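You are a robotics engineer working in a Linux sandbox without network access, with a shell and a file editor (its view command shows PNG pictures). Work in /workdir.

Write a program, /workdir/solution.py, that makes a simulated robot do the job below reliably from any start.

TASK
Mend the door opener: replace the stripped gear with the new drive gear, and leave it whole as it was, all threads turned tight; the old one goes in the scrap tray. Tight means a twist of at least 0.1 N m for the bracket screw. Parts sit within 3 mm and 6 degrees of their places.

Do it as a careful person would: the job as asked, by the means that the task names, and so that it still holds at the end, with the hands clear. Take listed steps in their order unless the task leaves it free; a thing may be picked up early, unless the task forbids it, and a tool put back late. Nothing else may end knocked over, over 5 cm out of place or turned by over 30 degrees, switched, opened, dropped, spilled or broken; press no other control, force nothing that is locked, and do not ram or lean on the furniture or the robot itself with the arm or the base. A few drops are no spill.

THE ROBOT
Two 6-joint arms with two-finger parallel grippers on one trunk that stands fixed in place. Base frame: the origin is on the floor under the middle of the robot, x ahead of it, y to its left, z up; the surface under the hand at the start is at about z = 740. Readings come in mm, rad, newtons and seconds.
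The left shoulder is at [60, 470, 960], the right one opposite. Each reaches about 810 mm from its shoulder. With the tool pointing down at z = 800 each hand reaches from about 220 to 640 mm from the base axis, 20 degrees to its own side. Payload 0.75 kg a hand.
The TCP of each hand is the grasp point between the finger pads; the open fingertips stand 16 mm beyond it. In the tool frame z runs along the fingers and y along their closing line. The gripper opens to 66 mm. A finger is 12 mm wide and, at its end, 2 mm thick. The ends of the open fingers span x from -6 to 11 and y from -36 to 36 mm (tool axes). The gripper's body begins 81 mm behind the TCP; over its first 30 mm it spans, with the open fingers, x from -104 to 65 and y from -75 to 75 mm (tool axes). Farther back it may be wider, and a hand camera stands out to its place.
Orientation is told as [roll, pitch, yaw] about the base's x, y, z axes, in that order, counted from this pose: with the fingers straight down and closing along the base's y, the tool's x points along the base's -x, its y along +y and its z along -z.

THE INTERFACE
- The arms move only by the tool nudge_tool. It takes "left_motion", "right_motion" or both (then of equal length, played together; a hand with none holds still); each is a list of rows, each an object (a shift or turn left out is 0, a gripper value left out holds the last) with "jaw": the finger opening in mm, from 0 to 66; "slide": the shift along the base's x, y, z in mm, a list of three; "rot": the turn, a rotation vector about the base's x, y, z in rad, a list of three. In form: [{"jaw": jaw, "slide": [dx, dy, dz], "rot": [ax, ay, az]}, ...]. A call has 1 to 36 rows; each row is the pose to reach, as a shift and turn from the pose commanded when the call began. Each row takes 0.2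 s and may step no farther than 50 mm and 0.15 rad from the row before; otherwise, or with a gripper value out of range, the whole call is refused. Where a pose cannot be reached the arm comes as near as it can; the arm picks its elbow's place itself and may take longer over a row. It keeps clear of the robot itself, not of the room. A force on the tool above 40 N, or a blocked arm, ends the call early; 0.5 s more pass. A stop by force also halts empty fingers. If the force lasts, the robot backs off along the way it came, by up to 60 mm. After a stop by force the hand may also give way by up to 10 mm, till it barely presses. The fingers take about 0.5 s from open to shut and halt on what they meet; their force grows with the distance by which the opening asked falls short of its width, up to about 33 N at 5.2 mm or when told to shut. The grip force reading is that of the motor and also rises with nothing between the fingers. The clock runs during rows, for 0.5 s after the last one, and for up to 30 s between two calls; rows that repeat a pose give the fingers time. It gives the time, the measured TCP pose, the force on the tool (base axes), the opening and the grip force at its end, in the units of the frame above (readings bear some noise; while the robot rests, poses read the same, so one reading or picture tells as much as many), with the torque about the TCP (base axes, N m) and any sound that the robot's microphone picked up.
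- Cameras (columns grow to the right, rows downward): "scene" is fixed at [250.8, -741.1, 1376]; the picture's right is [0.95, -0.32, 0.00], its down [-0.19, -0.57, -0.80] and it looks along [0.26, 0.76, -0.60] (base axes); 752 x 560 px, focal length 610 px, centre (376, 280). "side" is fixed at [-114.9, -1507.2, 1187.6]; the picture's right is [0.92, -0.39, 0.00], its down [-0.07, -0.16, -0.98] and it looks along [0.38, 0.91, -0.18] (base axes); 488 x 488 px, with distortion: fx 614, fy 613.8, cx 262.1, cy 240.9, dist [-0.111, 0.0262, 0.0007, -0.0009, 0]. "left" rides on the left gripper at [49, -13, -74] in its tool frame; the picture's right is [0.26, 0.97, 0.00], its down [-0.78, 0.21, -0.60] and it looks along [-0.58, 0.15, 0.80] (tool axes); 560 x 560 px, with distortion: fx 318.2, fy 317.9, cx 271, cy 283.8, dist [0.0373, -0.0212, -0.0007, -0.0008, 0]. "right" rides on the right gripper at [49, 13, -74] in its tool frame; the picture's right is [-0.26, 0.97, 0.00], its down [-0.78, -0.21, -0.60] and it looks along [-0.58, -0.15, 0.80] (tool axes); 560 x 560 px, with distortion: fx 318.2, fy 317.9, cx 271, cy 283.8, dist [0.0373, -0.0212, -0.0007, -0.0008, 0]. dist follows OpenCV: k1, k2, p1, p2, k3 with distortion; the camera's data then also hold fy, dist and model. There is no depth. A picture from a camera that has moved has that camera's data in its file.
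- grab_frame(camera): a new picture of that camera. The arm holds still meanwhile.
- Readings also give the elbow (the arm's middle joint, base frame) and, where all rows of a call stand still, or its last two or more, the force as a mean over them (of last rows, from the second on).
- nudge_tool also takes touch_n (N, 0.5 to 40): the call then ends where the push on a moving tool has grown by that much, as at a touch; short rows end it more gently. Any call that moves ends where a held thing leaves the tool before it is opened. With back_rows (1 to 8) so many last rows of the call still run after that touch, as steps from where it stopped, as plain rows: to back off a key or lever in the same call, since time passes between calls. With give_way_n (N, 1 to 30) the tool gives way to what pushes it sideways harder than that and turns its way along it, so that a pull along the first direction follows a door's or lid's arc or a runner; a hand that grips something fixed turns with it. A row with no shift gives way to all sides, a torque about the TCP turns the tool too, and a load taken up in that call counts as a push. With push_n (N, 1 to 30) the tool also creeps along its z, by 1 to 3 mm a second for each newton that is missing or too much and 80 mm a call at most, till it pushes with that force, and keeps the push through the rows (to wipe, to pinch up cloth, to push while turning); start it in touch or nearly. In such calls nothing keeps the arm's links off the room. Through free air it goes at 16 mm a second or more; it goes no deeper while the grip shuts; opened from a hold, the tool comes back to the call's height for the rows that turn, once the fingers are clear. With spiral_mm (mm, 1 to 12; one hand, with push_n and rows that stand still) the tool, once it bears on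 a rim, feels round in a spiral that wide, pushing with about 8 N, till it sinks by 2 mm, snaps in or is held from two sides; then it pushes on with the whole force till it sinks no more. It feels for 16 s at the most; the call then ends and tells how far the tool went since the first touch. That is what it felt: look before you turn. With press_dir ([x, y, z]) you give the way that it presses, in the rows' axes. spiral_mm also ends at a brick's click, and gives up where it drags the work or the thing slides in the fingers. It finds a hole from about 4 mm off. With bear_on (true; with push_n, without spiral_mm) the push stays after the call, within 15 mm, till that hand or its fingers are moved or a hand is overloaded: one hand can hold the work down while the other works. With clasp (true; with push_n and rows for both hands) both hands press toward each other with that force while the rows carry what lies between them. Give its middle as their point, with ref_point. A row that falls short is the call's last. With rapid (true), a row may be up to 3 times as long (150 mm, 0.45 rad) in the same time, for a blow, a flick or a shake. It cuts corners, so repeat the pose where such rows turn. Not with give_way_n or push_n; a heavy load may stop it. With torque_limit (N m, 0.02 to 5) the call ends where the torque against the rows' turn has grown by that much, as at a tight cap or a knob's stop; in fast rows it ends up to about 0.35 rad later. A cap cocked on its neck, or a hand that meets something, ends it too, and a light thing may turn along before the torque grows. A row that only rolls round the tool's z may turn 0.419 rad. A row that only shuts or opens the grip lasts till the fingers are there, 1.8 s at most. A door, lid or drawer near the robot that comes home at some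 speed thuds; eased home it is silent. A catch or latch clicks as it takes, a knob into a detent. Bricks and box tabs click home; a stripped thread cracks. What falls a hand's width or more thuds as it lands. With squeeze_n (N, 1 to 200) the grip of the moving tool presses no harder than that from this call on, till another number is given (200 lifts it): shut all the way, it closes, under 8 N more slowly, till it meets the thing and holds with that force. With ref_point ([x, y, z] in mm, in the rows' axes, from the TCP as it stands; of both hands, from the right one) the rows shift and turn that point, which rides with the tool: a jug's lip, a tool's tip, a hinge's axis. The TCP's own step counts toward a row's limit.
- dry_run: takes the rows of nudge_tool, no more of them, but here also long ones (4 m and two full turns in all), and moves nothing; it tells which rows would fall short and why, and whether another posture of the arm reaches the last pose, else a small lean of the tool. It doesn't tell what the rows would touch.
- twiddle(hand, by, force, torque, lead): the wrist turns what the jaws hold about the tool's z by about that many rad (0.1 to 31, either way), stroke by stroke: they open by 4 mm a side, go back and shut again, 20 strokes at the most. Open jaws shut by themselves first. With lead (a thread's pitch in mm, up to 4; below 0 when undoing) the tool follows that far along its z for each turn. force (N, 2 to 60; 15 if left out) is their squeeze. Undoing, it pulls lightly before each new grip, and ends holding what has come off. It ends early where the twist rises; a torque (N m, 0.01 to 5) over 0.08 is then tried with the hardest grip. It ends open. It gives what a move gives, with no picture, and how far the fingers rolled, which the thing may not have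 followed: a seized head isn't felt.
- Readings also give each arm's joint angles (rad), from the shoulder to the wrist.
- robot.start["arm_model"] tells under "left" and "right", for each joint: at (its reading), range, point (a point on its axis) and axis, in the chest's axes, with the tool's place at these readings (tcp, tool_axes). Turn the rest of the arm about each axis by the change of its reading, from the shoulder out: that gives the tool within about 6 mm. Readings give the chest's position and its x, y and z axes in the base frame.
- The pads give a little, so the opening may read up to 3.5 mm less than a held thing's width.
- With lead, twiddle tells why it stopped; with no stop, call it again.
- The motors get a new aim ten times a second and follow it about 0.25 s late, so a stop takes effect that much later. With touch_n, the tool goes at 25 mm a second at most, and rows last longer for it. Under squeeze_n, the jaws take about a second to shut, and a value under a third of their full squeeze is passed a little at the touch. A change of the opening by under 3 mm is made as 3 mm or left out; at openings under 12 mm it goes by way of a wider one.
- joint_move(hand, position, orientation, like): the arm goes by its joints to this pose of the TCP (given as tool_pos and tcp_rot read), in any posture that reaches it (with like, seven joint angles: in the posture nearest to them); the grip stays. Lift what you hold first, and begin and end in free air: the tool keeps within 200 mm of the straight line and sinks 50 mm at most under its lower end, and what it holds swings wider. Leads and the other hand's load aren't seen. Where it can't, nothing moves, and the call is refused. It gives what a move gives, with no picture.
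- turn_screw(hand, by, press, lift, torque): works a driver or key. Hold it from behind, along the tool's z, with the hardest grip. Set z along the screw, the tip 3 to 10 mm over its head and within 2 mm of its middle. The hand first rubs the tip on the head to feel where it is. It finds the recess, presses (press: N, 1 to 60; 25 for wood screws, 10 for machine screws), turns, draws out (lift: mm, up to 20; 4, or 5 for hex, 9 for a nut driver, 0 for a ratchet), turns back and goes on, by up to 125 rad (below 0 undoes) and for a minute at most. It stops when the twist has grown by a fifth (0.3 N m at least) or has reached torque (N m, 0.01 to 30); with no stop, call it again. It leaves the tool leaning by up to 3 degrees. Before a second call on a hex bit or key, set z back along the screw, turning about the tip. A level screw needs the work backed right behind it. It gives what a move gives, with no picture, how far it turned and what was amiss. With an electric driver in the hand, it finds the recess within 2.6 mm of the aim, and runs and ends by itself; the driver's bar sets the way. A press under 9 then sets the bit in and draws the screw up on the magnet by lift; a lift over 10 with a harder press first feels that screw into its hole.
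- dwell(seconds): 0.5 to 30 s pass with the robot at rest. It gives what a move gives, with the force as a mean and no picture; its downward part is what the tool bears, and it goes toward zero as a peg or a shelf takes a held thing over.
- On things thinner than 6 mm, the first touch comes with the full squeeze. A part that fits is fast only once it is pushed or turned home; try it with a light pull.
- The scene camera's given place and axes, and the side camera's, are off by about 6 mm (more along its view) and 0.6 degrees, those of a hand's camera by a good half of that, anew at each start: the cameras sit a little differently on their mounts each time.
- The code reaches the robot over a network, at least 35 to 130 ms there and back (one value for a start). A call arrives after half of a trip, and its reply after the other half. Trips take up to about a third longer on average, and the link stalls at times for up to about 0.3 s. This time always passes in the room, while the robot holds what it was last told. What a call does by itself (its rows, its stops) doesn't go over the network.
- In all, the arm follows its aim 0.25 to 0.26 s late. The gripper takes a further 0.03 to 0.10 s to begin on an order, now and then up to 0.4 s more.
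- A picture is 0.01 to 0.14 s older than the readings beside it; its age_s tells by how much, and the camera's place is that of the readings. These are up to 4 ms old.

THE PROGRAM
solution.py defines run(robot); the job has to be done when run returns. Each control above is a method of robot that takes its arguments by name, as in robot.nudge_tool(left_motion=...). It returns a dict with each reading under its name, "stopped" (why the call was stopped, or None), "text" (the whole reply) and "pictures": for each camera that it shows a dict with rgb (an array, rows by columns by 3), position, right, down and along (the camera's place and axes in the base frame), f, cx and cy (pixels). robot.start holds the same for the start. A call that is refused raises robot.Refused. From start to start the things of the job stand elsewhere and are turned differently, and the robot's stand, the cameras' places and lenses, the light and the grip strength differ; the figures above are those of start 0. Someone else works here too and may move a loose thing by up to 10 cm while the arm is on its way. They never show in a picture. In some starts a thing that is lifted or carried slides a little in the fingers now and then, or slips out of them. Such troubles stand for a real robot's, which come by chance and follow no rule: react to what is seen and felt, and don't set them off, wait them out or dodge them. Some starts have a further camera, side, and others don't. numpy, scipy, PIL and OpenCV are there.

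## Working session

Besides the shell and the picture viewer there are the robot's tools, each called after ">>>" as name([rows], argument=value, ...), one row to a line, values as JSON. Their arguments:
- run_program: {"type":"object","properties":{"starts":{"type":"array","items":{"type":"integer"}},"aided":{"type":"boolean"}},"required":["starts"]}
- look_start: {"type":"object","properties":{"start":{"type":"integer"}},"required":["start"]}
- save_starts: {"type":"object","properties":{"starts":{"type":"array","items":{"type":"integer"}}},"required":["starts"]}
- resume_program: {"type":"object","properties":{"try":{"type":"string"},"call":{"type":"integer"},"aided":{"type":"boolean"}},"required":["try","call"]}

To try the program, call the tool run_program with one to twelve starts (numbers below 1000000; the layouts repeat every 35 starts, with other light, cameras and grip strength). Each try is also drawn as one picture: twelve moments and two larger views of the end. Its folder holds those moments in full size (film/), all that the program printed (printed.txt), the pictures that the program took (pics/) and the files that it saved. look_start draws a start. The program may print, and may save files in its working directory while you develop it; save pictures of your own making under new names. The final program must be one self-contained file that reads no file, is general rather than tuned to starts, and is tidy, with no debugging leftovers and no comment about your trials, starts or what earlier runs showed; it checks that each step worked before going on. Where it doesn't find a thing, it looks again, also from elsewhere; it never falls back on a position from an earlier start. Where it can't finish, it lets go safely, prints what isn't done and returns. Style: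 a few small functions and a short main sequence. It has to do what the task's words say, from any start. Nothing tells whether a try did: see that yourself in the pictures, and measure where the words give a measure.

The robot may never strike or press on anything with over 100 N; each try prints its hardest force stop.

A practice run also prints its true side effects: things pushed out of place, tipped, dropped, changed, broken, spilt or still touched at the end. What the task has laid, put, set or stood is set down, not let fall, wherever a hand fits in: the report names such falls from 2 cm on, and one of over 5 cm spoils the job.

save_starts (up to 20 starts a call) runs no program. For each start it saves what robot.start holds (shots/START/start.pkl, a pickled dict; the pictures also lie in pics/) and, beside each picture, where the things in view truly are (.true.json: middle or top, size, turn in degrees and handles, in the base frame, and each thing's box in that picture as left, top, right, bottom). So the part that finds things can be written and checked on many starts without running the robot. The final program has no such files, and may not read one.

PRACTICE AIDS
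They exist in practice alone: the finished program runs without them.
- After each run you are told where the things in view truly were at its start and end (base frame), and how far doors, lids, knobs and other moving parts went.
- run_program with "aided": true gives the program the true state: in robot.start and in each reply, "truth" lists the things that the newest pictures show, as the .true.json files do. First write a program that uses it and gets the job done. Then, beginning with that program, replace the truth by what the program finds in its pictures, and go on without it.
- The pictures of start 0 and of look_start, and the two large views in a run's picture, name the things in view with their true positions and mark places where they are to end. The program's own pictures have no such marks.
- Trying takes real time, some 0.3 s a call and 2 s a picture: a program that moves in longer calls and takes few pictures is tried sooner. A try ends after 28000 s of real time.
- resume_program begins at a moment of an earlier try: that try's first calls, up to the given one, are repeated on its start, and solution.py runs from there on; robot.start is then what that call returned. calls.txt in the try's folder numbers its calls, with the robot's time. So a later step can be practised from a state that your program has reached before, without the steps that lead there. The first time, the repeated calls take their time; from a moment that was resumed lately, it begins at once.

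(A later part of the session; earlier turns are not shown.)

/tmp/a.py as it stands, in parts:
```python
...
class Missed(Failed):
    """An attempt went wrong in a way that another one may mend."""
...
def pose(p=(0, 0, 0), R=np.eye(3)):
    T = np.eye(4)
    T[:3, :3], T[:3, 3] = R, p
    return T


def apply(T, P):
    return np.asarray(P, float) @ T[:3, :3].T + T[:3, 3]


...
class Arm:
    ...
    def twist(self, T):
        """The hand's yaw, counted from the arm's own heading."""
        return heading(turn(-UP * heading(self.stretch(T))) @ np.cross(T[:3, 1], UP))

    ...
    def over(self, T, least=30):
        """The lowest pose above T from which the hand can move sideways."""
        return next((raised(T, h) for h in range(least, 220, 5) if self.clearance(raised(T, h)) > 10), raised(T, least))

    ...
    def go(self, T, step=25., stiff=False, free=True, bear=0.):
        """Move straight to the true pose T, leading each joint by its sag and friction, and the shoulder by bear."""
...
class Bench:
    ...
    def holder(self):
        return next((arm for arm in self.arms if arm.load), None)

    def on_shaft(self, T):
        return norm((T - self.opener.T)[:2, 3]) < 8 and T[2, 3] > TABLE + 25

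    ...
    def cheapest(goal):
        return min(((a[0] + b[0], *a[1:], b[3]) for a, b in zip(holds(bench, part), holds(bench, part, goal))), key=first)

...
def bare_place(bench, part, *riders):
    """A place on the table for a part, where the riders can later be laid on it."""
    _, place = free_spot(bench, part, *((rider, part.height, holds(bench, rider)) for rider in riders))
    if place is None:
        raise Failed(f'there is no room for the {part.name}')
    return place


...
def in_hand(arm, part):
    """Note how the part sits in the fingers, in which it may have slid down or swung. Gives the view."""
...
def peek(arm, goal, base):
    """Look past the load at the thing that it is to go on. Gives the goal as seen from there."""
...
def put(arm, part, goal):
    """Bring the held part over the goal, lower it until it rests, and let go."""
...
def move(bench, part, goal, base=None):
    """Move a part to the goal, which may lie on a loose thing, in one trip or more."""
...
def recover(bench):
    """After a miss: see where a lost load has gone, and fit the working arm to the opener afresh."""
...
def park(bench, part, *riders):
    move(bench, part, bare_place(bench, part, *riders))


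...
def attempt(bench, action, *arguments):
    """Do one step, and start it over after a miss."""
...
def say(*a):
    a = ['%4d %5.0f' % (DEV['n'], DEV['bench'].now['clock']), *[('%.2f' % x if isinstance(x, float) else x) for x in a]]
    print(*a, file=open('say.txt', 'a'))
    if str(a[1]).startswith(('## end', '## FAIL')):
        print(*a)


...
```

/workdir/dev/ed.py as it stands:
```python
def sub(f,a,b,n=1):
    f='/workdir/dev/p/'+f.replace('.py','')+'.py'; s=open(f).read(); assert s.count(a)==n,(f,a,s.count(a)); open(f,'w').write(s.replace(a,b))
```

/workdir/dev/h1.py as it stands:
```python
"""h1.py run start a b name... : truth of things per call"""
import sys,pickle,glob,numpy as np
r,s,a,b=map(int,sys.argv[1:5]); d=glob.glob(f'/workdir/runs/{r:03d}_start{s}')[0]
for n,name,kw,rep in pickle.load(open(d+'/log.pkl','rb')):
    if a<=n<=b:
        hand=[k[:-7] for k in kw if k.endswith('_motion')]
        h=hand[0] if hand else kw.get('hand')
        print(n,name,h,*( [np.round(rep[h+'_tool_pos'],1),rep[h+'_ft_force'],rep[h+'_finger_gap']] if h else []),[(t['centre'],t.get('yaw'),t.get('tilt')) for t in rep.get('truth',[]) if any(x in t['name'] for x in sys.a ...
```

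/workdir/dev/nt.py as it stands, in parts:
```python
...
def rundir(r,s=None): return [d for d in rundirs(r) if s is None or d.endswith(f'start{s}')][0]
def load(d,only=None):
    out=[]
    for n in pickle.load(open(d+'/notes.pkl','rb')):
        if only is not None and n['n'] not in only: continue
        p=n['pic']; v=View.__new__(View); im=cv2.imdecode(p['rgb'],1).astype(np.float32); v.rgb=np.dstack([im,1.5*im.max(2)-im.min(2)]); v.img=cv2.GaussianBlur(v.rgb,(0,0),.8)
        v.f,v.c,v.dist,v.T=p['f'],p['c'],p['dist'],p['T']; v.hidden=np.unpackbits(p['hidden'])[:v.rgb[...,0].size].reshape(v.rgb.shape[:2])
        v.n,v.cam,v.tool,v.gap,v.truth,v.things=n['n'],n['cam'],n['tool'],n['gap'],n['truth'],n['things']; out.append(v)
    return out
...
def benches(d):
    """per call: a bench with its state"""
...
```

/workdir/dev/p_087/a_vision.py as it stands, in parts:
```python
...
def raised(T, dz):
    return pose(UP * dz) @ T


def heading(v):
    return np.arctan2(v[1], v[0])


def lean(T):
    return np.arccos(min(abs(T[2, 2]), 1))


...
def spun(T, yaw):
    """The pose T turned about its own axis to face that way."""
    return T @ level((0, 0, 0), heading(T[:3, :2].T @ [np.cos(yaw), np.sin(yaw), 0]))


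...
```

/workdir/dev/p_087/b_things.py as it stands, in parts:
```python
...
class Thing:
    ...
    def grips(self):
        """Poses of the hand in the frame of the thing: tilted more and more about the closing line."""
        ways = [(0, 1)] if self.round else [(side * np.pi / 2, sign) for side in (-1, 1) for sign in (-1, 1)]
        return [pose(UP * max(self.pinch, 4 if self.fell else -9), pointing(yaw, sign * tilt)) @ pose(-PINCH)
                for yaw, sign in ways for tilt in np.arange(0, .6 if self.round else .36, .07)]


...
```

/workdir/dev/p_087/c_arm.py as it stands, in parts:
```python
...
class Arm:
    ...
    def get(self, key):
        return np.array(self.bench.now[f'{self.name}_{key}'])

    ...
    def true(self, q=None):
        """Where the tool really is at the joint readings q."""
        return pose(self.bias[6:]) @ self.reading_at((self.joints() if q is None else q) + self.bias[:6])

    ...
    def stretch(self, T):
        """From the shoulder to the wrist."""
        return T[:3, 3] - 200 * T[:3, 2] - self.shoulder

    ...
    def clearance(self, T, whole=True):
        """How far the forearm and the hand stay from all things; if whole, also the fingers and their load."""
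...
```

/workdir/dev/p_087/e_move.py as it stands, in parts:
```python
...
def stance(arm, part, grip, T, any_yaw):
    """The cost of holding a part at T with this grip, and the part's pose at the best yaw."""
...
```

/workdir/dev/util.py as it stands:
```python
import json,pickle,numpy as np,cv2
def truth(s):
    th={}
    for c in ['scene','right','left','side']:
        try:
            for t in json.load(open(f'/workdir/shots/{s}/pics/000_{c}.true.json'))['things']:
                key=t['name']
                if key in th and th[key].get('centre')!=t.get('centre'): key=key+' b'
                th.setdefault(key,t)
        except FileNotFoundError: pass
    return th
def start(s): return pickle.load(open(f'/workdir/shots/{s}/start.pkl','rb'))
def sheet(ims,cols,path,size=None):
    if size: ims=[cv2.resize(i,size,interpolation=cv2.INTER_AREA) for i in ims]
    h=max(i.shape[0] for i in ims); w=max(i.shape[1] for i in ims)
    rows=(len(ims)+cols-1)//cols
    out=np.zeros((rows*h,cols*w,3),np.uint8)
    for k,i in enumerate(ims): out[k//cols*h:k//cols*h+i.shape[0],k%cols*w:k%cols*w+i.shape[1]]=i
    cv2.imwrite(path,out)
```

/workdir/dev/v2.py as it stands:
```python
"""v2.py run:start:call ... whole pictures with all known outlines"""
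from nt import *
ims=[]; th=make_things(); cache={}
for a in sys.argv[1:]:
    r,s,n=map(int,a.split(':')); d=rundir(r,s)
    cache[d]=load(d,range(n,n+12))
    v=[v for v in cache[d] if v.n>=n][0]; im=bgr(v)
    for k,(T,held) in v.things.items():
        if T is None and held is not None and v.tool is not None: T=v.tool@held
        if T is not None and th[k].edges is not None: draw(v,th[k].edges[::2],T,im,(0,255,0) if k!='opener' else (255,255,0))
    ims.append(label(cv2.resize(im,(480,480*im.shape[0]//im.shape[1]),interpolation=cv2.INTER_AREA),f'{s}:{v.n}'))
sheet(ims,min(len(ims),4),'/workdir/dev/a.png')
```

```bash
cd /workdir/dev; python3 sm.py 87; tail -32 ../runs/087_start417/say.txt | cut -c1-200; echo; grep -A200 '## 8' ../runs/087_start411/say.txt | grep -v -E 'route|land \[| ease' | cut -c1-180 | head -70
```

```text
087_start406 ## end 17 rocks 5:1 sweeps 4
    [15] 883 the shaft cap is not where it was
087_start407 ## end 17 rocks  sweeps 3
    [10] 724 FORCE
087_start408 ## end 17 rocks  sweeps 2
    [6] 356 the scrap tray has moved; [7] 391 the new gear is not where it was
087_start409 ## end 17 rocks 8:1 sweeps 2
087_start410 ## end 17 rocks  sweeps 2
087_start411 ## FAILED in rocks 5:2 sweeps 0
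    [8] 466 the bracket does not go down x7; [8]  Failed: the bracket does not go down
087_start413 ## end 17 rocks 8:1 sweeps 5
087_start414 ## end 17 rocks 5:1 7:1 sweeps 2
    [10] 694 FORCE
087_start415 ## end 17 rocks 5:1 sweeps 2
087_start416 ## end 17 rocks 5:2 sweeps 2
087_start417 ## FAILED in rocks 5:1 sweeps 0
    [6]  TypeError: unsupported operand type(s) for -: 'NoneType' and 'float'
087_start418 ## end 17 rocks 1:1 sweeps 2
 339   558    * bracket screw [325.0, -52.0, 789.0] -119.00 0
 340   561    ease [-0.67  1.69 16.38] [-3.5  6.6  0.6]
 341   563    ease [-0.27  2.26  1.54] [-3.6  7.7  0.4]
 345   566 pressed [ 1.1  -0.15 -3.53] [-5.4  8.1  7.5]
 345   566    * bearing bracket [299.0, -2.0, 764.0] -62.00 0
 345   566    * bracket screw [273.0, 49.0, 756.0] -49.00 0
 345   566    * bracket screw [328.0, -54.0, 756.0] -118.00 0
 349   571   locate left [0. 0. 0.] [0. 0. 0.] 0.00 [2.43 2.55 1.91]
 349   571 spot bracket [ 0.49  0.03 -3.13] [0.01 0.09 0.13] 0.96
 349   571    * bearing bracket [299.0, -2.0, 763.0] -62.00 0
 349   571    * bracket screw [272.0, 49.0, 756.0] -49.00 0
 349   571    * bracket screw [328.0, -53.0, 756.0] -118.00 0
 349   571 ## 6 put the stripped gear in the tray
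 349   571 free spot stripped gear 100000.00 None
 349   571 Traceback (most recent call last):
  File "solution.py", line 1630, in run
    attempt(bench, action, *args)
    ~~~~~~~^^^^^^^^^^^^^^^^^^^^^^
  File "solution.py", line 1502, in attempt
    return action(bench, *arguments)
  File "solution.py", line 1466, in lay_on
    move(bench, part, raised(base.T, height), base)
    ~~~~^^^^^^^^^^^^^^^^^^^^^^^^^^^^^^^^^^^^^^^^^^^
  File "solution.py", line 1139, in move
    arm, grip, start, end = choose(bench, part, goal)
                            ~~~~~~^^^^^^^^^^^^^^^^^^^
  File "solution.py", line 968, in choose
    if relay < cost - 10 and norm((stop - part.T)[:3, 3]) > 30:
                                   ~~~~~^~~~~~~~
TypeError: unsupported operand type(s) for -: 'NoneType' and 'float'

 349   571 ## FAILED in 6

 420   750 ## 8 put the bracket back
 420   750 choose bracket left cost 27.07 tilt 12.03 [308. -56. 757.] 0.01 43 [456.  12. 812.] -0.76 24
 428   760   locate left [0. 0. 0.] [-0.  0. -0.] 0.00 [2.17 1.69 1.25]
 428   760 spot bracket [ 0.74 -0.56  0.32] [-0.    0.08  0.05] 0.95
 428   760    * bearing bracket [303.0, -60.0, 763.0] -64.00 0
 428   760    * bracket screw [279.0, -8.0, 756.0] -87.00 0
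 428   760    * bracket screw [328.0, -113.0, 756.0] -80.00 0
 435   769 pinched bracket [ 0.36 -0.44  0.46] 39.7 [ 1.  -2.2 -0.7]
 447   790   locate left [-0.26  0.18 -0.37] [0.07 0.08 0.  ] 1.00 [0.34 0.93 0.26]
 447   790 in hand bracket [0.14 0.03 0.71] [ 0.16 -0.27  0.23] 0.93 at [454.56  13.24 879.29] 39.7
 447   790    * bearing bracket [448.0, 11.0, 886.0] -90.00 1
 447   790    * bracket screw [449.0, 69.0, 879.0] -112.00 1
 447   790    * bracket screw [448.0, -47.0, 877.0] -106.00 1
 457   803     landed [ 0.3   0.07 -4.24] [-4.6  5.5 -0.4] 8
 458   812    seek [ 0.45 -1.5  30.81] [ 0.6 -1.2  1.9]  it sank and bears again, or is held from two sides; the comm None
 460   831    seek [ 0.4  -3.   28.43] [-6.6  6.7  0.5]  None
 462   850    seek [ 0.11 -3.18 26.97] [0.1 0.4 2. ]  None
 464   868    seek [ 0.19 -3.6  25.57] [11.1 -7.8  2.8]  None
 465   869 pressed [ 0.49 -4.18 25.39] [-0.6  0.7 -2.2]
 465   869    * bearing bracket [450.0, 8.0, 852.0] -82.00 27
 465   869    * bracket screw [444.0, 62.0, 871.0] -109.00 27
 465   869    * bracket screw [457.0, -42.0, 819.0] -103.00 27
 466   872 MISSED the bracket does not go down
 466   872 choose bracket left cost 16.57 tilt 12.03 [456.  12. 812.] -0.76 24
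 469   874   locate left [-0.17  0.17 -0.03] [0.04 0.05 0.01] 0.40 [0.39 0.78 0.59]
 469   874 in hand bracket [-1.93 -0.46 10.12] [-0.23 23.62 -3.94] 0.29 at [457.39   5.76 878.99] 39.4
 469   874    * bearing bracket [451.0, 10.0, 903.0] -88.00 31
 469   874    * bracket screw [450.0, 63.0, 926.0] -115.00 31
 469   874    * bracket screw [453.0, -37.0, 866.0] -109.00 31
 470   878 peek [  1.71 -56.16   2.66] -0.51
 472   879   locate left [0. 0. 0.] [ 0.  0. -0.] 0.00 [1.49 1.76 2.54]
 475   883   locate left [ 0.03 -0.    0.01] [-0. -0. -0.] 0.41 [0.37 0.98 0.62]
 475   883 in hand bracket [-1.88 -0.5  10.04] [-0.21 23.57 -4.26] 0.32 at [453.54   9.19 867.03] 39.4
 475   883    * bearing bracket [448.0, 13.0, 891.0] -88.00 31
 475   883    * bracket screw [446.0, 65.0, 915.0] -116.00 31
 475   883    * bracket screw [450.0, -34.0, 854.0] -109.00 31
 490   902     landed [-0.67 -0.77  1.06] [0.2 0.9 0.1] 11
 491   911    seek [ 0.41 -4.56 25.54] [-0.4  0.6  2.1]  it sank and bears again, or is held from two sides; the comm None
 493   929    seek [ 0.31 -4.39 25.2 ] [ 13.  -12.9   5. ]  None
 495   948    seek [ 0.84 -4.2  25.13] [ 6.7 -5.   9.2]  None
 497   966    seek [ 0.9  -4.07 24.55] [ 16.3 -18.1   4. ]  None
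 498   967 pressed [ 0.79 -4.75 26.05] [-4.5  2.5 -4.3]
 498   967    * bearing bracket [449.0, 7.0, 854.0] -80.00 27
 498   967    * bracket screw [441.0, 61.0, 871.0] -108.00 27
 498   967    * bracket screw [459.0, -42.0, 821.0] -112.00 27
 499   970 MISSED the bracket does not go down
 502   975   locate left [0.31 0.84 1.53] [-0.1  -0.09  0.06] 0.67 [1.61 1.45 2.28]
 502   975 choose bracket left cost 16.57 tilt 12.03 [456.  12. 812.] -0.76 24
 505   981   locate left [-0.39 -0.05  0.44] [ 0.01 -0.01 -0.02] 0.10 [1.02 1.62 3.38]
 505   981 in hand bracket [-1.44  0.03  1.44] [-0.88 14.25 -4.36] 0.35 at [456.45  11.47 879.88] 39.4
 505   981    * bearing bracket [448.0, 12.0, 895.0] -86.00 34
 505   981    * bracket screw [445.0, 63.0, 920.0] -116.00 34
 505   981    * bracket screw [452.0, -33.0, 856.0] -119.00 34
 506   985 peek [ -2.73 -77.7   -1.56] -0.47
 508   986   locate left [-0.85 -0.46 -0.95] [ 0.08  0.13 -0.09] 0.39 [1.7  1.27 1.79]
 511   991   locate left [-0.28 -0.03  0.29] [ 0.01 -0.   -0.  ] 0.10 [1.03 1.62 3.38]
 511   991 in hand bracket [ 0.2   0.27 -0.69] [-0.59 15.91 -4.56] 0.36 at [456.16  14.15 882.3 ] 39.4
 511   991    * bearing bracket [448.0, 13.0, 896.0] -86.00 34
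 511   991    * bracket screw [445.0, 64.0, 921.0] -116.00 34
 511   991    * bracket screw [452.0, -32.0, 857.0] -120.00 34
 521  1004     landed [ 0.52 -0.18 -2.58] [-8.5  9.6 -2. ] 6
 522  1023    seek [ 1.43 -4.61 25.95] [-7.9 14.6  9.5]  None
 524  1042    seek [ 1.48 -4.4  25.32] [-10.1   8.3   3.5]  None
 526  1060    seek [ 1.27 -3.32 24.77] [ 7.5 -7.2  0.1]  None
 528  1078    seek [ 1.34 -1.11 19.26] [ 5.1 -4.   7.7]  None
 529  1079 pressed [ 1.19 -1.26 19.24] [ 2.6 -2.5 -0.2]
 529  1079    * bearing bracket [449.0, 7.0, 852.0] -82.00 28
 529  1079    * bracket screw [443.0, 61.0, 871.0] -111.00 28
 529  1079    * bracket screw [457.0, -41.0, 819.0] -118.00 28
 530  1082 MISSED the bracket does not go down
```

```bash
cd /workdir/dev; python3 h1.py 87 411 446 461 'bearing' | cut -c1-200; python3 v2.py 87:411:447 87:411:469 87:411:505
```

```text
446 dwell None [([448.0, 11.0, 886.0], -90.0, 1)]  
447 grab_frame None [([448.0, 11.0, 886.0], -90.0, 1)]  
448 nudge_tool left [452.7  14.8 886.5] [-3.4, 3.6, -2.7] 39.7 [([449.0, 9.0, 886.0], -90.0, 1)]  
449 nudge_tool left [452.5  15.7 883.3] [-5.8, 5.3, -2.9] 39.7 [([449.0, 10.0, 883.0], -90.0, 1)]  
450 nudge_tool left [452.5  15.8 882.2] [-7.2, 8.7, -2.6] 39.7 [([449.0, 10.0, 882.0], -90.0, 1)]  
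451 nudge_tool left [453.1  15.4 880.2] [-4.1, 3.5, -1.4] 39.7 [([450.0, 10.0, 880.0], -90.0, 1)]  
452 nudge_tool left [452.9  15.7 875.7] [-3.5, 4.7, -1.9] 39.7 [([450.0, 10.0, 875.0], -90.0, 1)]  
453 nudge_tool left [453.3  15.6 870.9] [-6.8, 7.1, -0.9] 39.7 [([450.0, 10.0, 870.0], -90.0, 1)]  
454 nudge_tool left [452.9  15.8 867.3] [-7.7, 6.9, -2.4] 39.7 [([450.0, 10.0, 867.0], -90.0, 2)]  
455 nudge_tool left [453.3  16.1 866.2] [-9.7, 8.9, -2.5] 39.7 [([450.0, 11.0, 865.0], -90.0, 2)]  
456 nudge_tool left [453.4  16.  866.2] [-7.9, 9.1, -1.8] 39.7 [([450.0, 10.0, 866.0], -90.0, 2)]  
457 nudge_tool left [453.6  15.4 857.4] [-4.6, 5.5, -0.4] 39.7 [([450.0, 10.0, 857.0], -90.0, 2)]  
458 nudge_tool left [453.5  14.  849.9] [0.6, -1.2, 1.9] 39.7 [([450.0, 7.0, 853.0], -90.0, 29)]  stopped in row 2 (left hand): it sank and bears again, or is
459 joint_move left [453.4  13.7 850.3] [-7.1, 7.4, -3.2] 39.7 [([450.0, 7.0, 853.0], -90.0, 28)]  
460 nudge_tool left [453.3  12.4 847.2] [-6.6, 6.7, 0.5] 39.7 [([450.0, 7.0, 852.0], -86.0, 28)]  
461 joint_move left [453.3  12.2 847.2] [-2.7, 3.1, -2.6] 39.7 [([450.0, 7.0, 853.0], -87.0, 28)]  
```

View /workdir/dev/a.png

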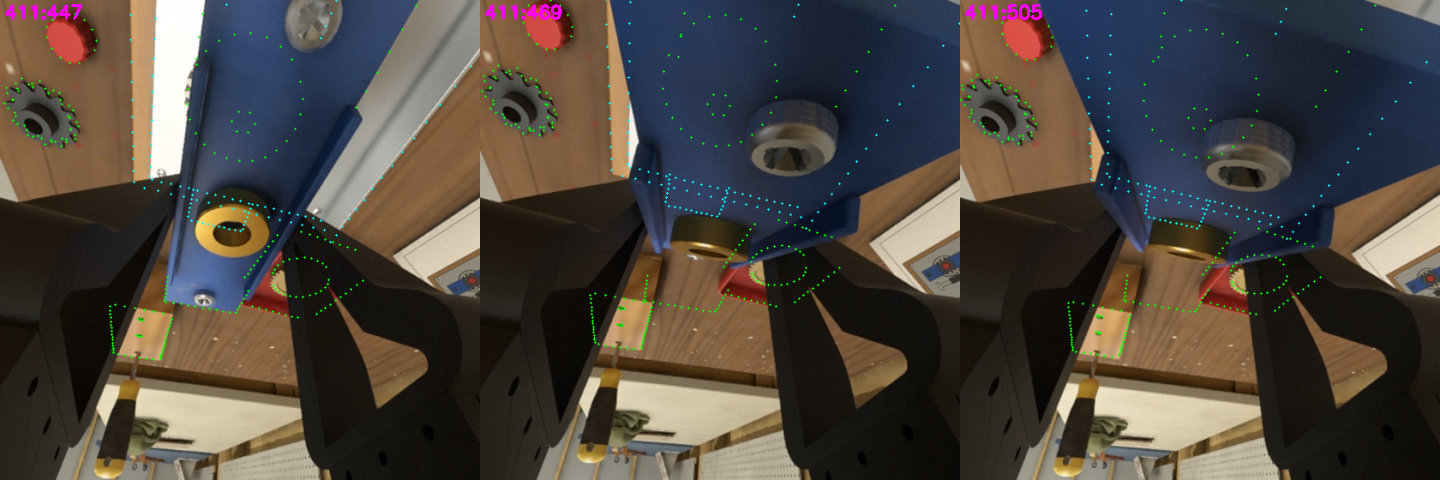

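```bash
cd /workdir/dev; cat > k1.py <<'E'
from nt import *
d=rundir(87,417)
for n,b in benches(d): pass
print(b.tray.T[:3,3], b.opener.T[:3,3])
goal=raised(b.tray.T,4); part=b.old; arm=b.right
for g in part.grips():
    ahead=heading(goal[:3,3]-arm.shoulder)-heading(-g[:,0]); h=spun(goal,ahead)@g
    print(np.degrees(lean(g)).round(),norm(arm.stretch(h)).round(),norm(arm.stretch(raised(h,40))).round(),arm.clearance(h,False).round(),stance(arm,part,g,goal,True)[0], stance(arm,part,g,part.T,True)[0])
E
python3 k1.py; grep -h 'choose stripped' ../runs/0[78]*/say.txt | awk '{print $8,$10}' | sort -n | tail -12; grep -h 'in hand bracket' ../runs/0{79,80,81,82,83,87}*/say.txt | sed 's/.*\] \([01]\.[0-9]*\) at.*/\1/' | sort -n | head -40 | tr '\n' ' '; grep -l -E 'in hand bracket.*\] 0\.[0-5][0-9] at' ../runs/0{79,80,81,82,83,87}*/say.txt
python3 - <<'E'
import glob,json,numpy as np
P=[]
for f in glob.glob('/workdir/shots/*/pics/000_scene.true.json')+glob.glob('/workdir/shots/*/000_scene.true.json'):
    j=json.load(open(f)); j=j if isinstance(j,list) else j.get('things',j)
    for t in j:
        if t['name']=='scrap tray' and t.get('centre'): P.append((np.hypot(t['centre'][0]-60,t['centre'][1]+470).round(),t['centre'][:2],f.split('/')[3]))
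print(len(P),sorted(P)[-8:])
E
```

```text
[ 687.54 -141.04  740.  ] [456.49  72.22 740.  ]
0.0 711.0 713.0 27.0 inf inf
4.0 696.0 698.0 30.0 inf inf
8.0 681.0 683.0 27.0 inf inf
12.0 667.0 669.0 24.0 inf inf
16.0 652.0 654.0 22.0 inf inf
20.0 638.0 640.0 22.0 inf inf
24.0 625.0 626.0 22.0 inf inf
28.0 611.0 612.0 24.0 inf 27.47643864190386
32.0 599.0 599.0 30.0 inf 27.999999999999993
49.22 28.07
50.07 28.07
50.28 24.06
50.40 28.07
50.42 28.07
51.65 28.07
53.02 28.07
53.10 28.07
57.29 32.09
58.83 32.09
61.02 32.09
61.56 32.09
0.21 0.22 0.26 0.28 0.28 0.28 0.29 0.29 0.29 0.29 0.29 0.32 0.35 0.36 0.39 0.40 0.43 0.85 0.85 0.85 0.85 0.85 0.86 0.86 0.86 0.86 0.86 0.87 0.87 0.87 0.87 0.87 0.87 0.88 0.88 0.88 0.89 0.89 0.90 0.90 ../runs/080_start369/say.txt
../runs/080_start372/say.txt
../runs/082_start385/say.txt
../runs/083_start399/say.txt
../runs/087_start411/say.txt
83 [(np.float64(630.0), [586.0, -123.0], '19'), (np.float64(630.0), [586.0, -123.0], '229'), (np.float64(653.0), [627.0, -147.0], '2'), (np.float64(653.0), [627.0, -147.0], '212'), (np.float64(653.0), [627.0, -147.0], '247'), (np.float64(692.0), [674.0, -151.0], '207'), (np.float64(692.0), [674.0, -151.0], '242'), (np.float64(692.0), [674.0, -151.0], '32')]
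```

```bash
cd /workdir/runs; for d in 080_start369 080_start372 082_start385; do echo == $d; grep -A400 '## 8' $d/say.txt | sed '/## 9/q' | grep -E 'in hand|bearing|seek|MISSED|pinched|landed|FAIL' | cut -c1-130 | head -16; done
```

```text
== 080_start369
 422   730    * bearing bracket [297.0, -16.0, 763.0] -66.00 0
 428   738 pinched bracket [0.4  0.19 0.13] 40.0 [ 0.6 -1.4  0.2]
 439   758 in hand bracket [-0.24  0.53 -0.01] [-0.02 -5.42 -0.05] 0.26 at [436.65  47.37 874.72] 39.6
 439   758    * bearing bracket [451.0, 63.0, 870.0] -90.00 1
 461   786     landed [-1.04 -0.61  0.85] [-2.2 -2.2  0.9] 20
 462   808    seek [-0.88 -1.48  7.75] [  6.2 -11.1  11.4]  None
 464   827    seek [-1.29 -1.8   6.79] [12.4 -8.7  9.7]  None
 466   845    seek [-1.44 -1.45  6.54] [ 7.1 -1.8  6.5]  None
 470   849    * bearing bracket [450.0, 60.0, 819.0] -89.00 5
 474   854    * bearing bracket [450.0, 60.0, 818.0] -89.00 0
== 080_start372
 428   724    * bearing bracket [423.0, -304.0, 763.0] -177.00 0
 434   732 pinched bracket [0.15 0.46 0.74] 39.8 [1.1 0.1 3.1]
 443   747 in hand bracket [-0.11  0.08  0.47] [-0.09 -0.47  0.21] 0.95 at [ 455.11 -152.54  871.88] 39.8
 443   747    * bearing bracket [450.0, -140.0, 878.0] -90.00 1
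 454   761     landed [ 1.82  1.52 -0.87] [0.1 0.4 0.6] 10
 455   768    seek [ 1.02 -0.29 -0.31] [-3.  -1.5 -0.5] : it sank and bears again, or is held from two sides; the com None
 459   772    * bearing bracket [450.0, -139.0, 819.0] -91.00 0
 463   777    * bearing bracket [450.0, -139.0, 818.0] -91.00 0
== 082_start385
 425   724    * bearing bracket [306.0, 47.0, 763.0] -116.00 0
 431   733 pinched bracket [-0.79 -1.68 -2.16] 37.8 [ 2.6  4.4 -0.5]
 444   756 in hand bracket [ 0.05  0.06 -0.17] [ 0.14 -0.22 -0.09] 0.95 at [452.83 -39.05 880.31] 37.8
 444   756    * bearing bracket [449.0, -41.0, 887.0] -90.00 0
 454   769 in hand bracket [ 0.03  0.01 -0.04] [ 0.08 -0.03  0.02] 0.95 at [454.94 -38.73 882.97] 37.8
 454   769    * bearing bracket [451.0, -39.0, 889.0] -90.00 1
 462   780     landed [ 0.41  0.35 -0.49] [ 0.  -0.1 -0.3] 7
 463   783    seek [-0.3  -0.31 33.95] [ -8.7 -10.3  -1.7] : it sank and bears again, or is held from two sides; the com None
 465   793    seek [-0.05 -1.76 26.59] [6.5 6.8 6. ] : it sank and bears again, or is held from two sides; the com None
 467   803    seek [ 0.05 -0.53 24.68] [-6.4 -6.7 -2.2] : it sank and bears again, or is held from two sides; the com None
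 469   816    seek [ 0.18 -2.44 18.74] [5.  4.9 5. ] : it sank and bears again, or is held from two sides; the com None
 471   833    seek [ 0.68 -1.45 14.94] [6.1 6.4 4.6] : it sank and bears again, or is held from two sides; the com None
 473   850    seek [ 3.38  8.86 14.05] [ 9.3 11.8  6. ]  None
 481   856    * bearing bracket [455.0, -21.0, 850.0] -97.00 33
 482   860 MISSED the bracket does not go down
 485   862 in hand bracket [-2.31  0.28  5.17] [-0.06  6.48  5.23] 0.22 at [452.42 -33.5  877.11] 34.2
```

```bash
cd /workdir/dev; python3 - <<'E'
from ed import sub
sub('e_move','''def stance(arm, part, grip, T, any_yaw):''','''NEVER = 1e4  # the cost of what cannot be done


def stance(arm, part, grip, T, any_yaw):''')
sub('e_move','''arm.bench, (np.inf, T)''','''arm.bench, (NEVER, T)''')
sub('e_move','''        cost = 50 * lean(hand) + 4 * arm.twist(hand) ** 2 + .3 * max(norm(arm.stretch(hand)) - 565, 0)
''','''        cost = (max(50 * lean(hand), 150 * lean(hand) - 56) + 4 * arm.twist(hand) ** 2
                + .3 * max(norm(arm.stretch(hand)) - 565, 0))
''')
sub('e_move','''    best = 1e5, None
''','''    best = NEVER, None
''')
sub('e_move','''            extra = np.inf
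''','''            extra = NEVER
''')
sub('e_move','''            cost += min(extra, 1e6)
''','''            cost += extra
''')
sub('e_move','''    if part.round and part.T is None and (cost > 90 or part.askew or part.misses % 3 == 0):
        cost, *way = cheapest(bare_place(bench, part))
''','''    if part.T is None and (cost > 90 or part.askew or part.misses % 3 == 0):
        cost, *way = cheapest(resting_place(bench, part))
''')
sub('e_move','''        if relay < cost - 10 and norm(''','''        if relay < min(cost - 10, NEVER) and norm(''')
sub('e_move','''    if cost == np.inf:''','''    if cost >= NEVER:''')
sub('e_move','''def bare_place(bench, part, *riders):
    """A place on the table for a part, where the riders can later be laid on it."""
''','''def resting_place(bench, part, *riders):
    """A bare place for a part and the riders that are to be laid on it.

    The bracket rides on the parked sprocket, so that its screws hang free.
    """
    if part is bench.bracket:
        return raised(bench.sprocket.T, bench.sprocket.height)
''')
sub('b_things','''np.arange(0, .6 if self.round else .36, .07)''','''np.arange(0, .75 if self.round else .36, .07)''')
sub('d_bench','''    def seat(self, part):''','''    def under(self, T):
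        """The loose thing that a part at T lies on, if any."""
        bases = [base for base in (self.tray, self.sprocket) if base.T is not None and not self.on_shaft(base.T)]
        return next((base for base in bases if norm((T - base.T)[:2, 3]) < 1), None)

    def seat(self, part):''')
sub('f_carry','''def move(bench, part, goal, base=None):''','''def move(bench, part, goal):''')
sub('f_carry','''        arrives = norm((end - goal)[:3, 3]) < 1
        put(arm, part, peek(arm, end, base) if arrives and base else end)
        if arrives:
            return
''','''        put(arm, part, peek(arm, end, bench.under(end)) if bench.under(end) else end)
        if norm((end - goal)[:3, 3]) < 1:
            return
''')
sub('f_carry','''    part.askew = part.round and (best[1] < .45 or lean(part.grip @ part.held) > .22)''','''    part.askew = best[1] < .45 or lean(part.grip @ part.held) > .22''')
sub('f_carry','''    hand = pose(goal[:3, 3] - (hand @ part.held)[:3, 3]) @ hand if part.round else goal @ inv(part.held)
''','''    hand = pose((goal - hand @ part.held)[:3, 3]) @ hand if part.round or part.askew else goal @ inv(part.held)
''')
sub('f_carry','''        arm.go(arm.over(hand), 8, free=False)
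        raise Missed(f'the {part.name} does not go down')''','''        arm.go(arm.over(hand), 8, free=False)
        in_hand(arm, part)
        raise Missed(f'the {part.name} does not go down')''')
sub('c_arm','''            balls = np.vstack([balls, np.pad(apply(self.load.held, self.load.bulk), ((0, 0), (0, 1)))])
''','''            margin = np.full(len(self.load.bulk), self.load.askew * max(self.load.patch) / 4)
            balls = np.vstack([balls, np.c_[apply(self.load.held, self.load.bulk), margin]])
''')
sub('y_main','''    move(bench, part, bare_place(bench, part, *riders))


def lay_on(bench, part, base, height):
    move(bench, part, raised(base.T, height), base)
''','''    move(bench, part, resting_place(bench, part, *riders))


def scrap(bench, part):
    move(bench, part, raised(bench.tray.T, 4))
''')
sub('y_main','''    """Lay the bracket on the parked sprocket, so that its screws hang free. If they still hold it, undo them further."""
    try:
        lay_on(bench, bench.bracket, bench.sprocket, bench.sprocket.height)
''','''    """Park the bracket. If its screws still hold it, undo them further."""
    try:
        park(bench, bench.bracket)
''')
sub('y_main','''lay_on, bench.old, bench.tray, 4),''','''scrap, bench.old),''')
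E
grep -n 'bare_place\|lay_on' p/*.py; python3 mp.py from=87:411:8 last=9;  python3 mp.py from=87:417:6 last=8 out=/tmp/a.py; python3 mp.py from=87:411:c465 step=8 last=11 out=/tmp/b.py
```

```text
resume 087_start411 call 420
resume 087_start417 call 349
resume 087_start411 call 465
```

>>> resume_program(try="087_start411", call=420, aided=true)

```text
start 411: the program ran to its end; ended at 862 s after 76 calls; force stops 0; side effects: none; picture: runs/088_start411/film.png
truly, at the start (base frame, mm): new drive gear middle [585.0, 292.0, 755.0], turned 28.0 degrees; bearing bracket middle [450.0, 10.0, 818.0], turned -90.0 degrees; chain sprocket middle [450.0, 10.0, 833.0], turned -90.0 degrees; bracket screw middle [450.0, 68.0, 811.0], turned -90.0 degrees; bracket screw middle [450.0, -48.0, 811.0], turned -90.0 degrees; shaft cap middle [450.0, 10.0, 851.0], turned -90.0 degrees; stripped gear middle [450.0, 10.0, 789.0], turned -90.0 degrees; scrap tray inside top [578.0, -189.0, 744.0], turned -7.0 degrees; cross screwdriver middle [398.0, -365.0, 848.0], turned -110.0 degrees; screw block middle [397.0, -301.0, 775.0], turned -92.0 degrees; scrap tray middle [578.0, -189.0, 754.0], turned -97.0 degrees
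truly, at the end (base frame, mm): new drive gear middle [450.0, 10.0, 789.0], turned -4.0 degrees; bearing bracket middle [450.0, 9.0, 818.0], turned -90.0 degrees; chain sprocket middle [302.0, -59.0, 748.0], turned -102.0 degrees; bracket screw middle [450.0, 68.0, 817.0], turned -118.0 degrees; bracket screw middle [450.0, -48.0, 817.0], turned -110.0 degrees; shaft cap middle [337.0, 5.0, 748.0], turned -98.0 degrees; stripped gear middle [579.0, -186.0, 759.0], turned -110.0 degrees; scrap tray inside top [578.0, -189.0, 744.0], turned -7.0 degrees; scrap tray middle [578.0, -189.0, 754.0], turned -97.0 degrees; screw block middle [397.0, -301.0, 775.0], turned -92.0 degrees; cross screwdriver middle [398.0, -365.0, 848.0], turned -110.0 degrees; leaflet middle [798.0, 72.0, 873.0], turned -101.0 degrees
 496   862 ## end 9 cpu 2.46
```

```bash
cd /workdir; cp /tmp/a.py solution.py
```

```text
(no output)
```

>>> resume_program(try="087_start417", call=349, aided=true)

```text
start 417: the program ran to its end; ended at 728 s after 88 calls; force stops 0; side effects: none; picture: runs/089_start417/film.png
truly, at the start (base frame, mm): new drive gear middle [612.0, 176.0, 755.0], turned 76.0 degrees; bearing bracket middle [450.0, 60.0, 818.0], turned -90.0 degrees; chain sprocket middle [450.0, 60.0, 833.0], turned -90.0 degrees; bracket screw middle [450.0, 118.0, 811.0], turned -90.0 degrees; bracket screw middle [450.0, 2.0, 811.0], turned -90.0 degrees; shaft cap middle [450.0, 60.0, 851.0], turned -90.0 degrees; stripped gear middle [450.0, 60.0, 789.0], turned -90.0 degrees; scrap tray inside top [674.0, -151.0, 744.0], turned -35.0 degrees; cross screwdriver middle [349.0, -235.0, 848.0], turned -121.0 degrees; screw block middle [360.0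, -173.0, 775.0], turned -103.0 degrees; scrap tray middle [674.0, -151.0, 754.0], turned -125.0 degrees
truly, at the end (base frame, mm): new drive gear middle [450.0, 60.0, 789.0], turned 80.0 degrees; bearing bracket middle [299.0, -2.0, 763.0], turned -62.0 degrees; chain sprocket middle [298.0, -3.0, 748.0], turned -106.0 degrees; bracket screw middle [272.0, 49.0, 756.0], turned -49.0 degrees; bracket screw middle [328.0, -53.0, 756.0], turned -118.0 degrees; shaft cap middle [336.0, 57.0, 748.0], turned -100.0 degrees; stripped gear middle [678.0, -146.0, 759.0], turned -116.0 degrees; scrap tray inside top [674.0, -151.0, 744.0], turned -35.0 degrees; screw block middle [360.0, -173.0, 775.0], turned -103.0 degrees; cross screwdriver middle [349.0, -235.0, 848.0], turned -121.0 degrees; scrap tray middle [674.0, -151.0, 754.0], turned -125.0 degrees; leaflet middle [828.0, 179.0, 873.0], turned -83.0 degrees
 437   728 ## end 8 cpu 8.48
```

```bash
cd /workdir/runs; grep -v -E 'route|land \[| ease|locate' 088*/say.txt | cut -c1-150 | head -70; grep -v -E 'route|land \[| ease|locate' 089*/say.txt | cut -c1-150 | head -30
```

```text
 420   750 ## 8 put the bracket back
 420   750 choose bracket left cost 27.07 tilt 12.03 [308. -56. 757.] 0.01 43 [456.  12. 812.] -0.76 24
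 428   760 spot bracket [ 0.51 -0.6   0.36] [0.01 0.13 0.04] 0.95
 428   760    * bearing bracket [303.0, -60.0, 763.0] -64.00 0
 428   760    * bracket screw [279.0, -8.0, 756.0] -87.00 0
 428   760    * bracket screw [328.0, -113.0, 756.0] -80.00 0
 433   767 pinched bracket [ 0.35 -0.85  0.83] 39.7 [ 1.1 -3.9 -0.9]
 445   787 in hand bracket [0.22 0.   0.49] [ 0.11 -0.22 -0.04] 0.91 at [456.32  13.77 879.09] 39.7
 445   787    * bearing bracket [450.0, 12.0, 886.0] -90.00 0
 445   787    * bracket screw [451.0, 70.0, 878.0] -112.00 0
 445   787    * bracket screw [449.0, -46.0, 878.0] -106.00 0
 456   802     landed [ 0.12 -0.41  0.45] [-0.1 -0.6 -0.4] 9
 457   810    seek [ 0.75  0.23 -0.57] [-2.1  2.5  0.6]  it sank and bears again, or is held from two sides; the comm None
 463   815 pressed [ 0.68 -1.28 -2.02] [ 0.5  0.1 11.1]
 463   815    * bearing bracket [450.0, 9.0, 818.0] -90.00 0
 463   815    * bracket screw [450.0, 68.0, 817.0] -118.00 0
 463   815    * bracket screw [450.0, -48.0, 817.0] -110.00 0
 467   821 spot on shaft bracket [-0.04  0.07  0.27] [-0.22  0.16  0.3 ] 0.90
 467   821    * bearing bracket [450.0, 9.0, 818.0] -90.00 0
 467   821    * bracket screw [450.0, 68.0, 817.0] -118.00 0
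 467   821    * bracket screw [450.0, -48.0, 817.0] -110.00 0
 479   836   head [-0.04  0.61  6.92] 1.00 True
 479   836    * bracket screw [450.0, 68.0, 817.0] -118.00 0
 479   836    * bracket screw [450.0, -48.0, 817.0] -110.00 0
 482   839   head [0.07 0.97 6.25] 1.00 True
 482   839    * bracket screw [450.0, 68.0, 817.0] -118.00 0
 482   839    * bracket screw [450.0, -48.0, 817.0] -110.00 0
 493   859   head [-0.12  0.37  5.53] 1.00 True
 493   859    * bracket screw [450.0, 68.0, 817.0] -118.00 0
 493   859    * bracket screw [450.0, -48.0, 817.0] -110.00 0
 496   862   head [-0.25  0.17  5.8 ] 1.00 True
 496   862    * bracket screw [450.0, 68.0, 817.0] -118.00 0
 496   862    * bracket screw [450.0, -48.0, 817.0] -110.00 0
 496   862 ## end 9 cpu 2.46
 349   571 ## 6 put the stripped gear in the tray
 349   571 free spot stripped gear 104.76 [318. 140. 740.]
 349   571 choose stripped gear right cost 83.54 tilt 36.10 [456.  72. 774.] -0.00 15 [ 688. -141.  744.] 0.00 25
 356   589 spot on shaft stripped gear [-0.55  0.09 -0.35] [ 0.1  -0.14  0.  ] 0.69
 356   589    * stripped gear [450.0, 60.0, 789.0] -90.00 0
 362   598 pinched stripped gear [0.06 0.94 0.95] 28.5 [2.1 3.  1.1]
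 376   628 peek [111.11 -55.57   1.4 ] -0.72
 378   629 spot scrap tray [-3.13  7.75 -1.8 ] [-0.12  0.14 -0.33] 1.00
 378   629    * scrap tray inside None -35.00 None
 378   629    * scrap tray [674.0, -151.0, 754.0] -125.00 0
 381   634 in hand stripped gear [ 0.12 -0.05  0.58] [-0.01  0.09  0.01] 0.87 at [ 682.57 -134.65  776.69] 28.5
 381   634    * stripped gear [675.0, -148.0, 792.0] -116.00 1
 386   640 pressed [1.38 1.1  1.73] [-10.4  -5.2   7.1]
 386   640    * stripped gear [678.0, -145.0, 759.0] -116.00 0
 390   646 spot stripped gear [3.69 1.6  1.78] [0.17 0.02 0.  ] 0.90
 390   646    * stripped gear [678.0, -146.0, 759.0] -116.00 0
 390   646 ## 7 fit the new gear
 390   646 free spot new gear 68.72 [318. 140. 740.]
 390   646 choose new gear left cost 58.78 tilt 12.03 [618. 190. 740.] -0.37 5 [456.  72. 774.] -0.00 9
 397   662 spot new gear [-0.32 -1.17  1.38] [ -0.11  -0.19 -77.91] 0.90
 402   669 pinched new gear [ 0.11  0.16 -0.77] 28.8 [-4.   2.1  3.3]
 414   688 in hand new gear [-0.41  0.08  1.28] [ 0.02 -0.59 -0.  ] 0.92 at [456.73  71.36 868.93] 28.8
 424   701     landed [ 0.64 -0.41  0.28] [-1.   1.3  1.6] 8
 425   705    seek [ 1.62 -0.66 61.01] [-2.3  2.6  1.1]  it sank and bears again, or is held from two sides; the comm None
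 427   717    seek [ 1.2  -0.26  1.23] [-0.2  0.5  4.9]  None
 433   722 pressed [ 1.69 -0.3   0.06] [-7.   7.3  9.8]
 437   728 spot on shaft new gear [ 0.14  0.67 -0.15] [-0.02 -0.05  0.  ] 0.79
 437   728 ## end 8 cpu 8.48
```

```bash
cd /workdir/dev; cat > xj.py <<'E'
def extra(bench):
    arm = bench.working = bench.holder()
    arm.go(raised(arm.true(), 40), 8, free=False)
    in_hand(arm, arm.load)
    recover(bench)
    attempt(bench, refit_bracket)
    say('## end extra')
E
python3 mp.py from=87:411:c465 x=xj; python3 mp.py from=82:385:c481 x=xj out=/tmp/a.py
```

```text
resume 087_start411 call 465
resume 082_start385 call 481
```

>>> resume_program(try="087_start411", call=465, aided=true)

```text
start 411: the program ran to its end; ended at 1056 s after 118 calls; force stops 0; side effects: none; picture: runs/090_start411/film.png
truly, at the start (base frame, mm): new drive gear middle [585.0, 292.0, 755.0], turned 28.0 degrees; bearing bracket middle [450.0, 10.0, 818.0], turned -90.0 degrees; chain sprocket middle [450.0, 10.0, 833.0], turned -90.0 degrees; bracket screw middle [450.0, 68.0, 811.0], turned -90.0 degrees; bracket screw middle [450.0, -48.0, 811.0], turned -90.0 degrees; shaft cap middle [450.0, 10.0, 851.0], turned -90.0 degrees; stripped gear middle [450.0, 10.0, 789.0], turned -90.0 degrees; scrap tray inside top [578.0, -189.0, 744.0], turned -7.0 degrees; cross screwdriver middle [398.0, -365.0, 848.0], turned -110.0 degrees; screw block middle [397.0, -301.0, 775.0], turned -92.0 degrees; scrap tray middle [578.0, -189.0, 754.0], turned -97.0 degrees
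truly, at the end (base frame, mm): new drive gear middle [450.0, 10.0, 789.0], turned -4.0 degrees; bearing bracket middle [450.0, 9.0, 818.0], turned -90.0 degrees; chain sprocket middle [303.0, -59.0, 748.0], turned -102.0 degrees; bracket screw middle [450.0, 68.0, 817.0], turned -115.0 degrees; bracket screw middle [450.0, -48.0, 817.0], turned -113.0 degrees; shaft cap middle [337.0, 5.0, 748.0], turned -98.0 degrees; stripped gear middle [579.0, -186.0, 759.0], turned -110.0 degrees; scrap tray inside top [578.0, -189.0, 744.0], turned -7.0 degrees; scrap tray middle [578.0, -189.0, 754.0], turned -97.0 degrees; screw block middle [397.0, -301.0, 775.0], turned -92.0 degrees; cross screwdriver middle [398.0, -365.0, 848.0], turned -110.0 degrees; leaflet middle [798.0, 72.0, 873.0], turned -101.0 degrees
 465   869 ## end 17 cpu 0.38
 583  1056 ## end extra
```

```bash
cd /workdir; cp /tmp/a.py solution.py
```

```text
(no output)
```

>>> resume_program(try="082_start385", call=481, aided=true)

```text
start 385: the program ran to its end; ended at 1730 s after 539 calls; force stops 0; side effects: none; picture: runs/091_start385/film.png
truly, at the start (base frame, mm): new drive gear middle [483.0, 324.0, 755.0], turned -6.0 degrees; bearing bracket middle [450.0, -40.0, 818.0], turned -90.0 degrees; chain sprocket middle [450.0, -40.0, 833.0], turned -90.0 degrees; bracket screw middle [450.0, -98.0, 811.0], turned -90.0 degrees; shaft cap middle [450.0, -40.0, 851.0], turned -90.0 degrees; stripped gear middle [450.0, -40.0, 789.0], turned -90.0 degrees; scrap tray inside top [547.0, -323.0, 744.0], turned 4.0 degrees; cross screwdriver middle [424.0, -339.0, 848.0], turned -96.0 degrees; screw block middle [408.0, -278.0, 775.0], turned -78.0 degrees
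truly, at the end (base frame, mm): new drive gear middle [450.0, -40.0, 789.0], turned -38.0 degrees; bearing bracket middle [451.0, -40.0, 818.0], turned -90.0 degrees; chain sprocket middle [303.0, 50.0, 748.0], turned -80.0 degrees; bracket screw middle [472.0, 48.0, 763.0], turned 68.0 degrees; bracket screw middle [450.0, -98.0, 817.0], turned -98.0 degrees; shaft cap middle [339.0, -38.0, 748.0], turned -81.0 degrees; stripped gear middle [548.0, -321.0, 759.0], turned -160.0 degrees; scrap tray inside top [547.0, -323.0, 744.0], turned 4.0 degrees; cross screwdriver middle [424.0, -339.0, 848.0], turned -96.0 degrees; screw block middle [408.0, -278.0, 775.0], turned -78.0 degrees; leaflet middle [799.0, -71.0, 873.0], turned -79.0 degrees; scrap tray middle [547.0, -323.0, 754.0], turned -86.0 degrees
 481   856 ## end 17 cpu 0.63
<run_path>.Failed: the left screw is not in its hole
1020  1730 ## FAILED in 17
```

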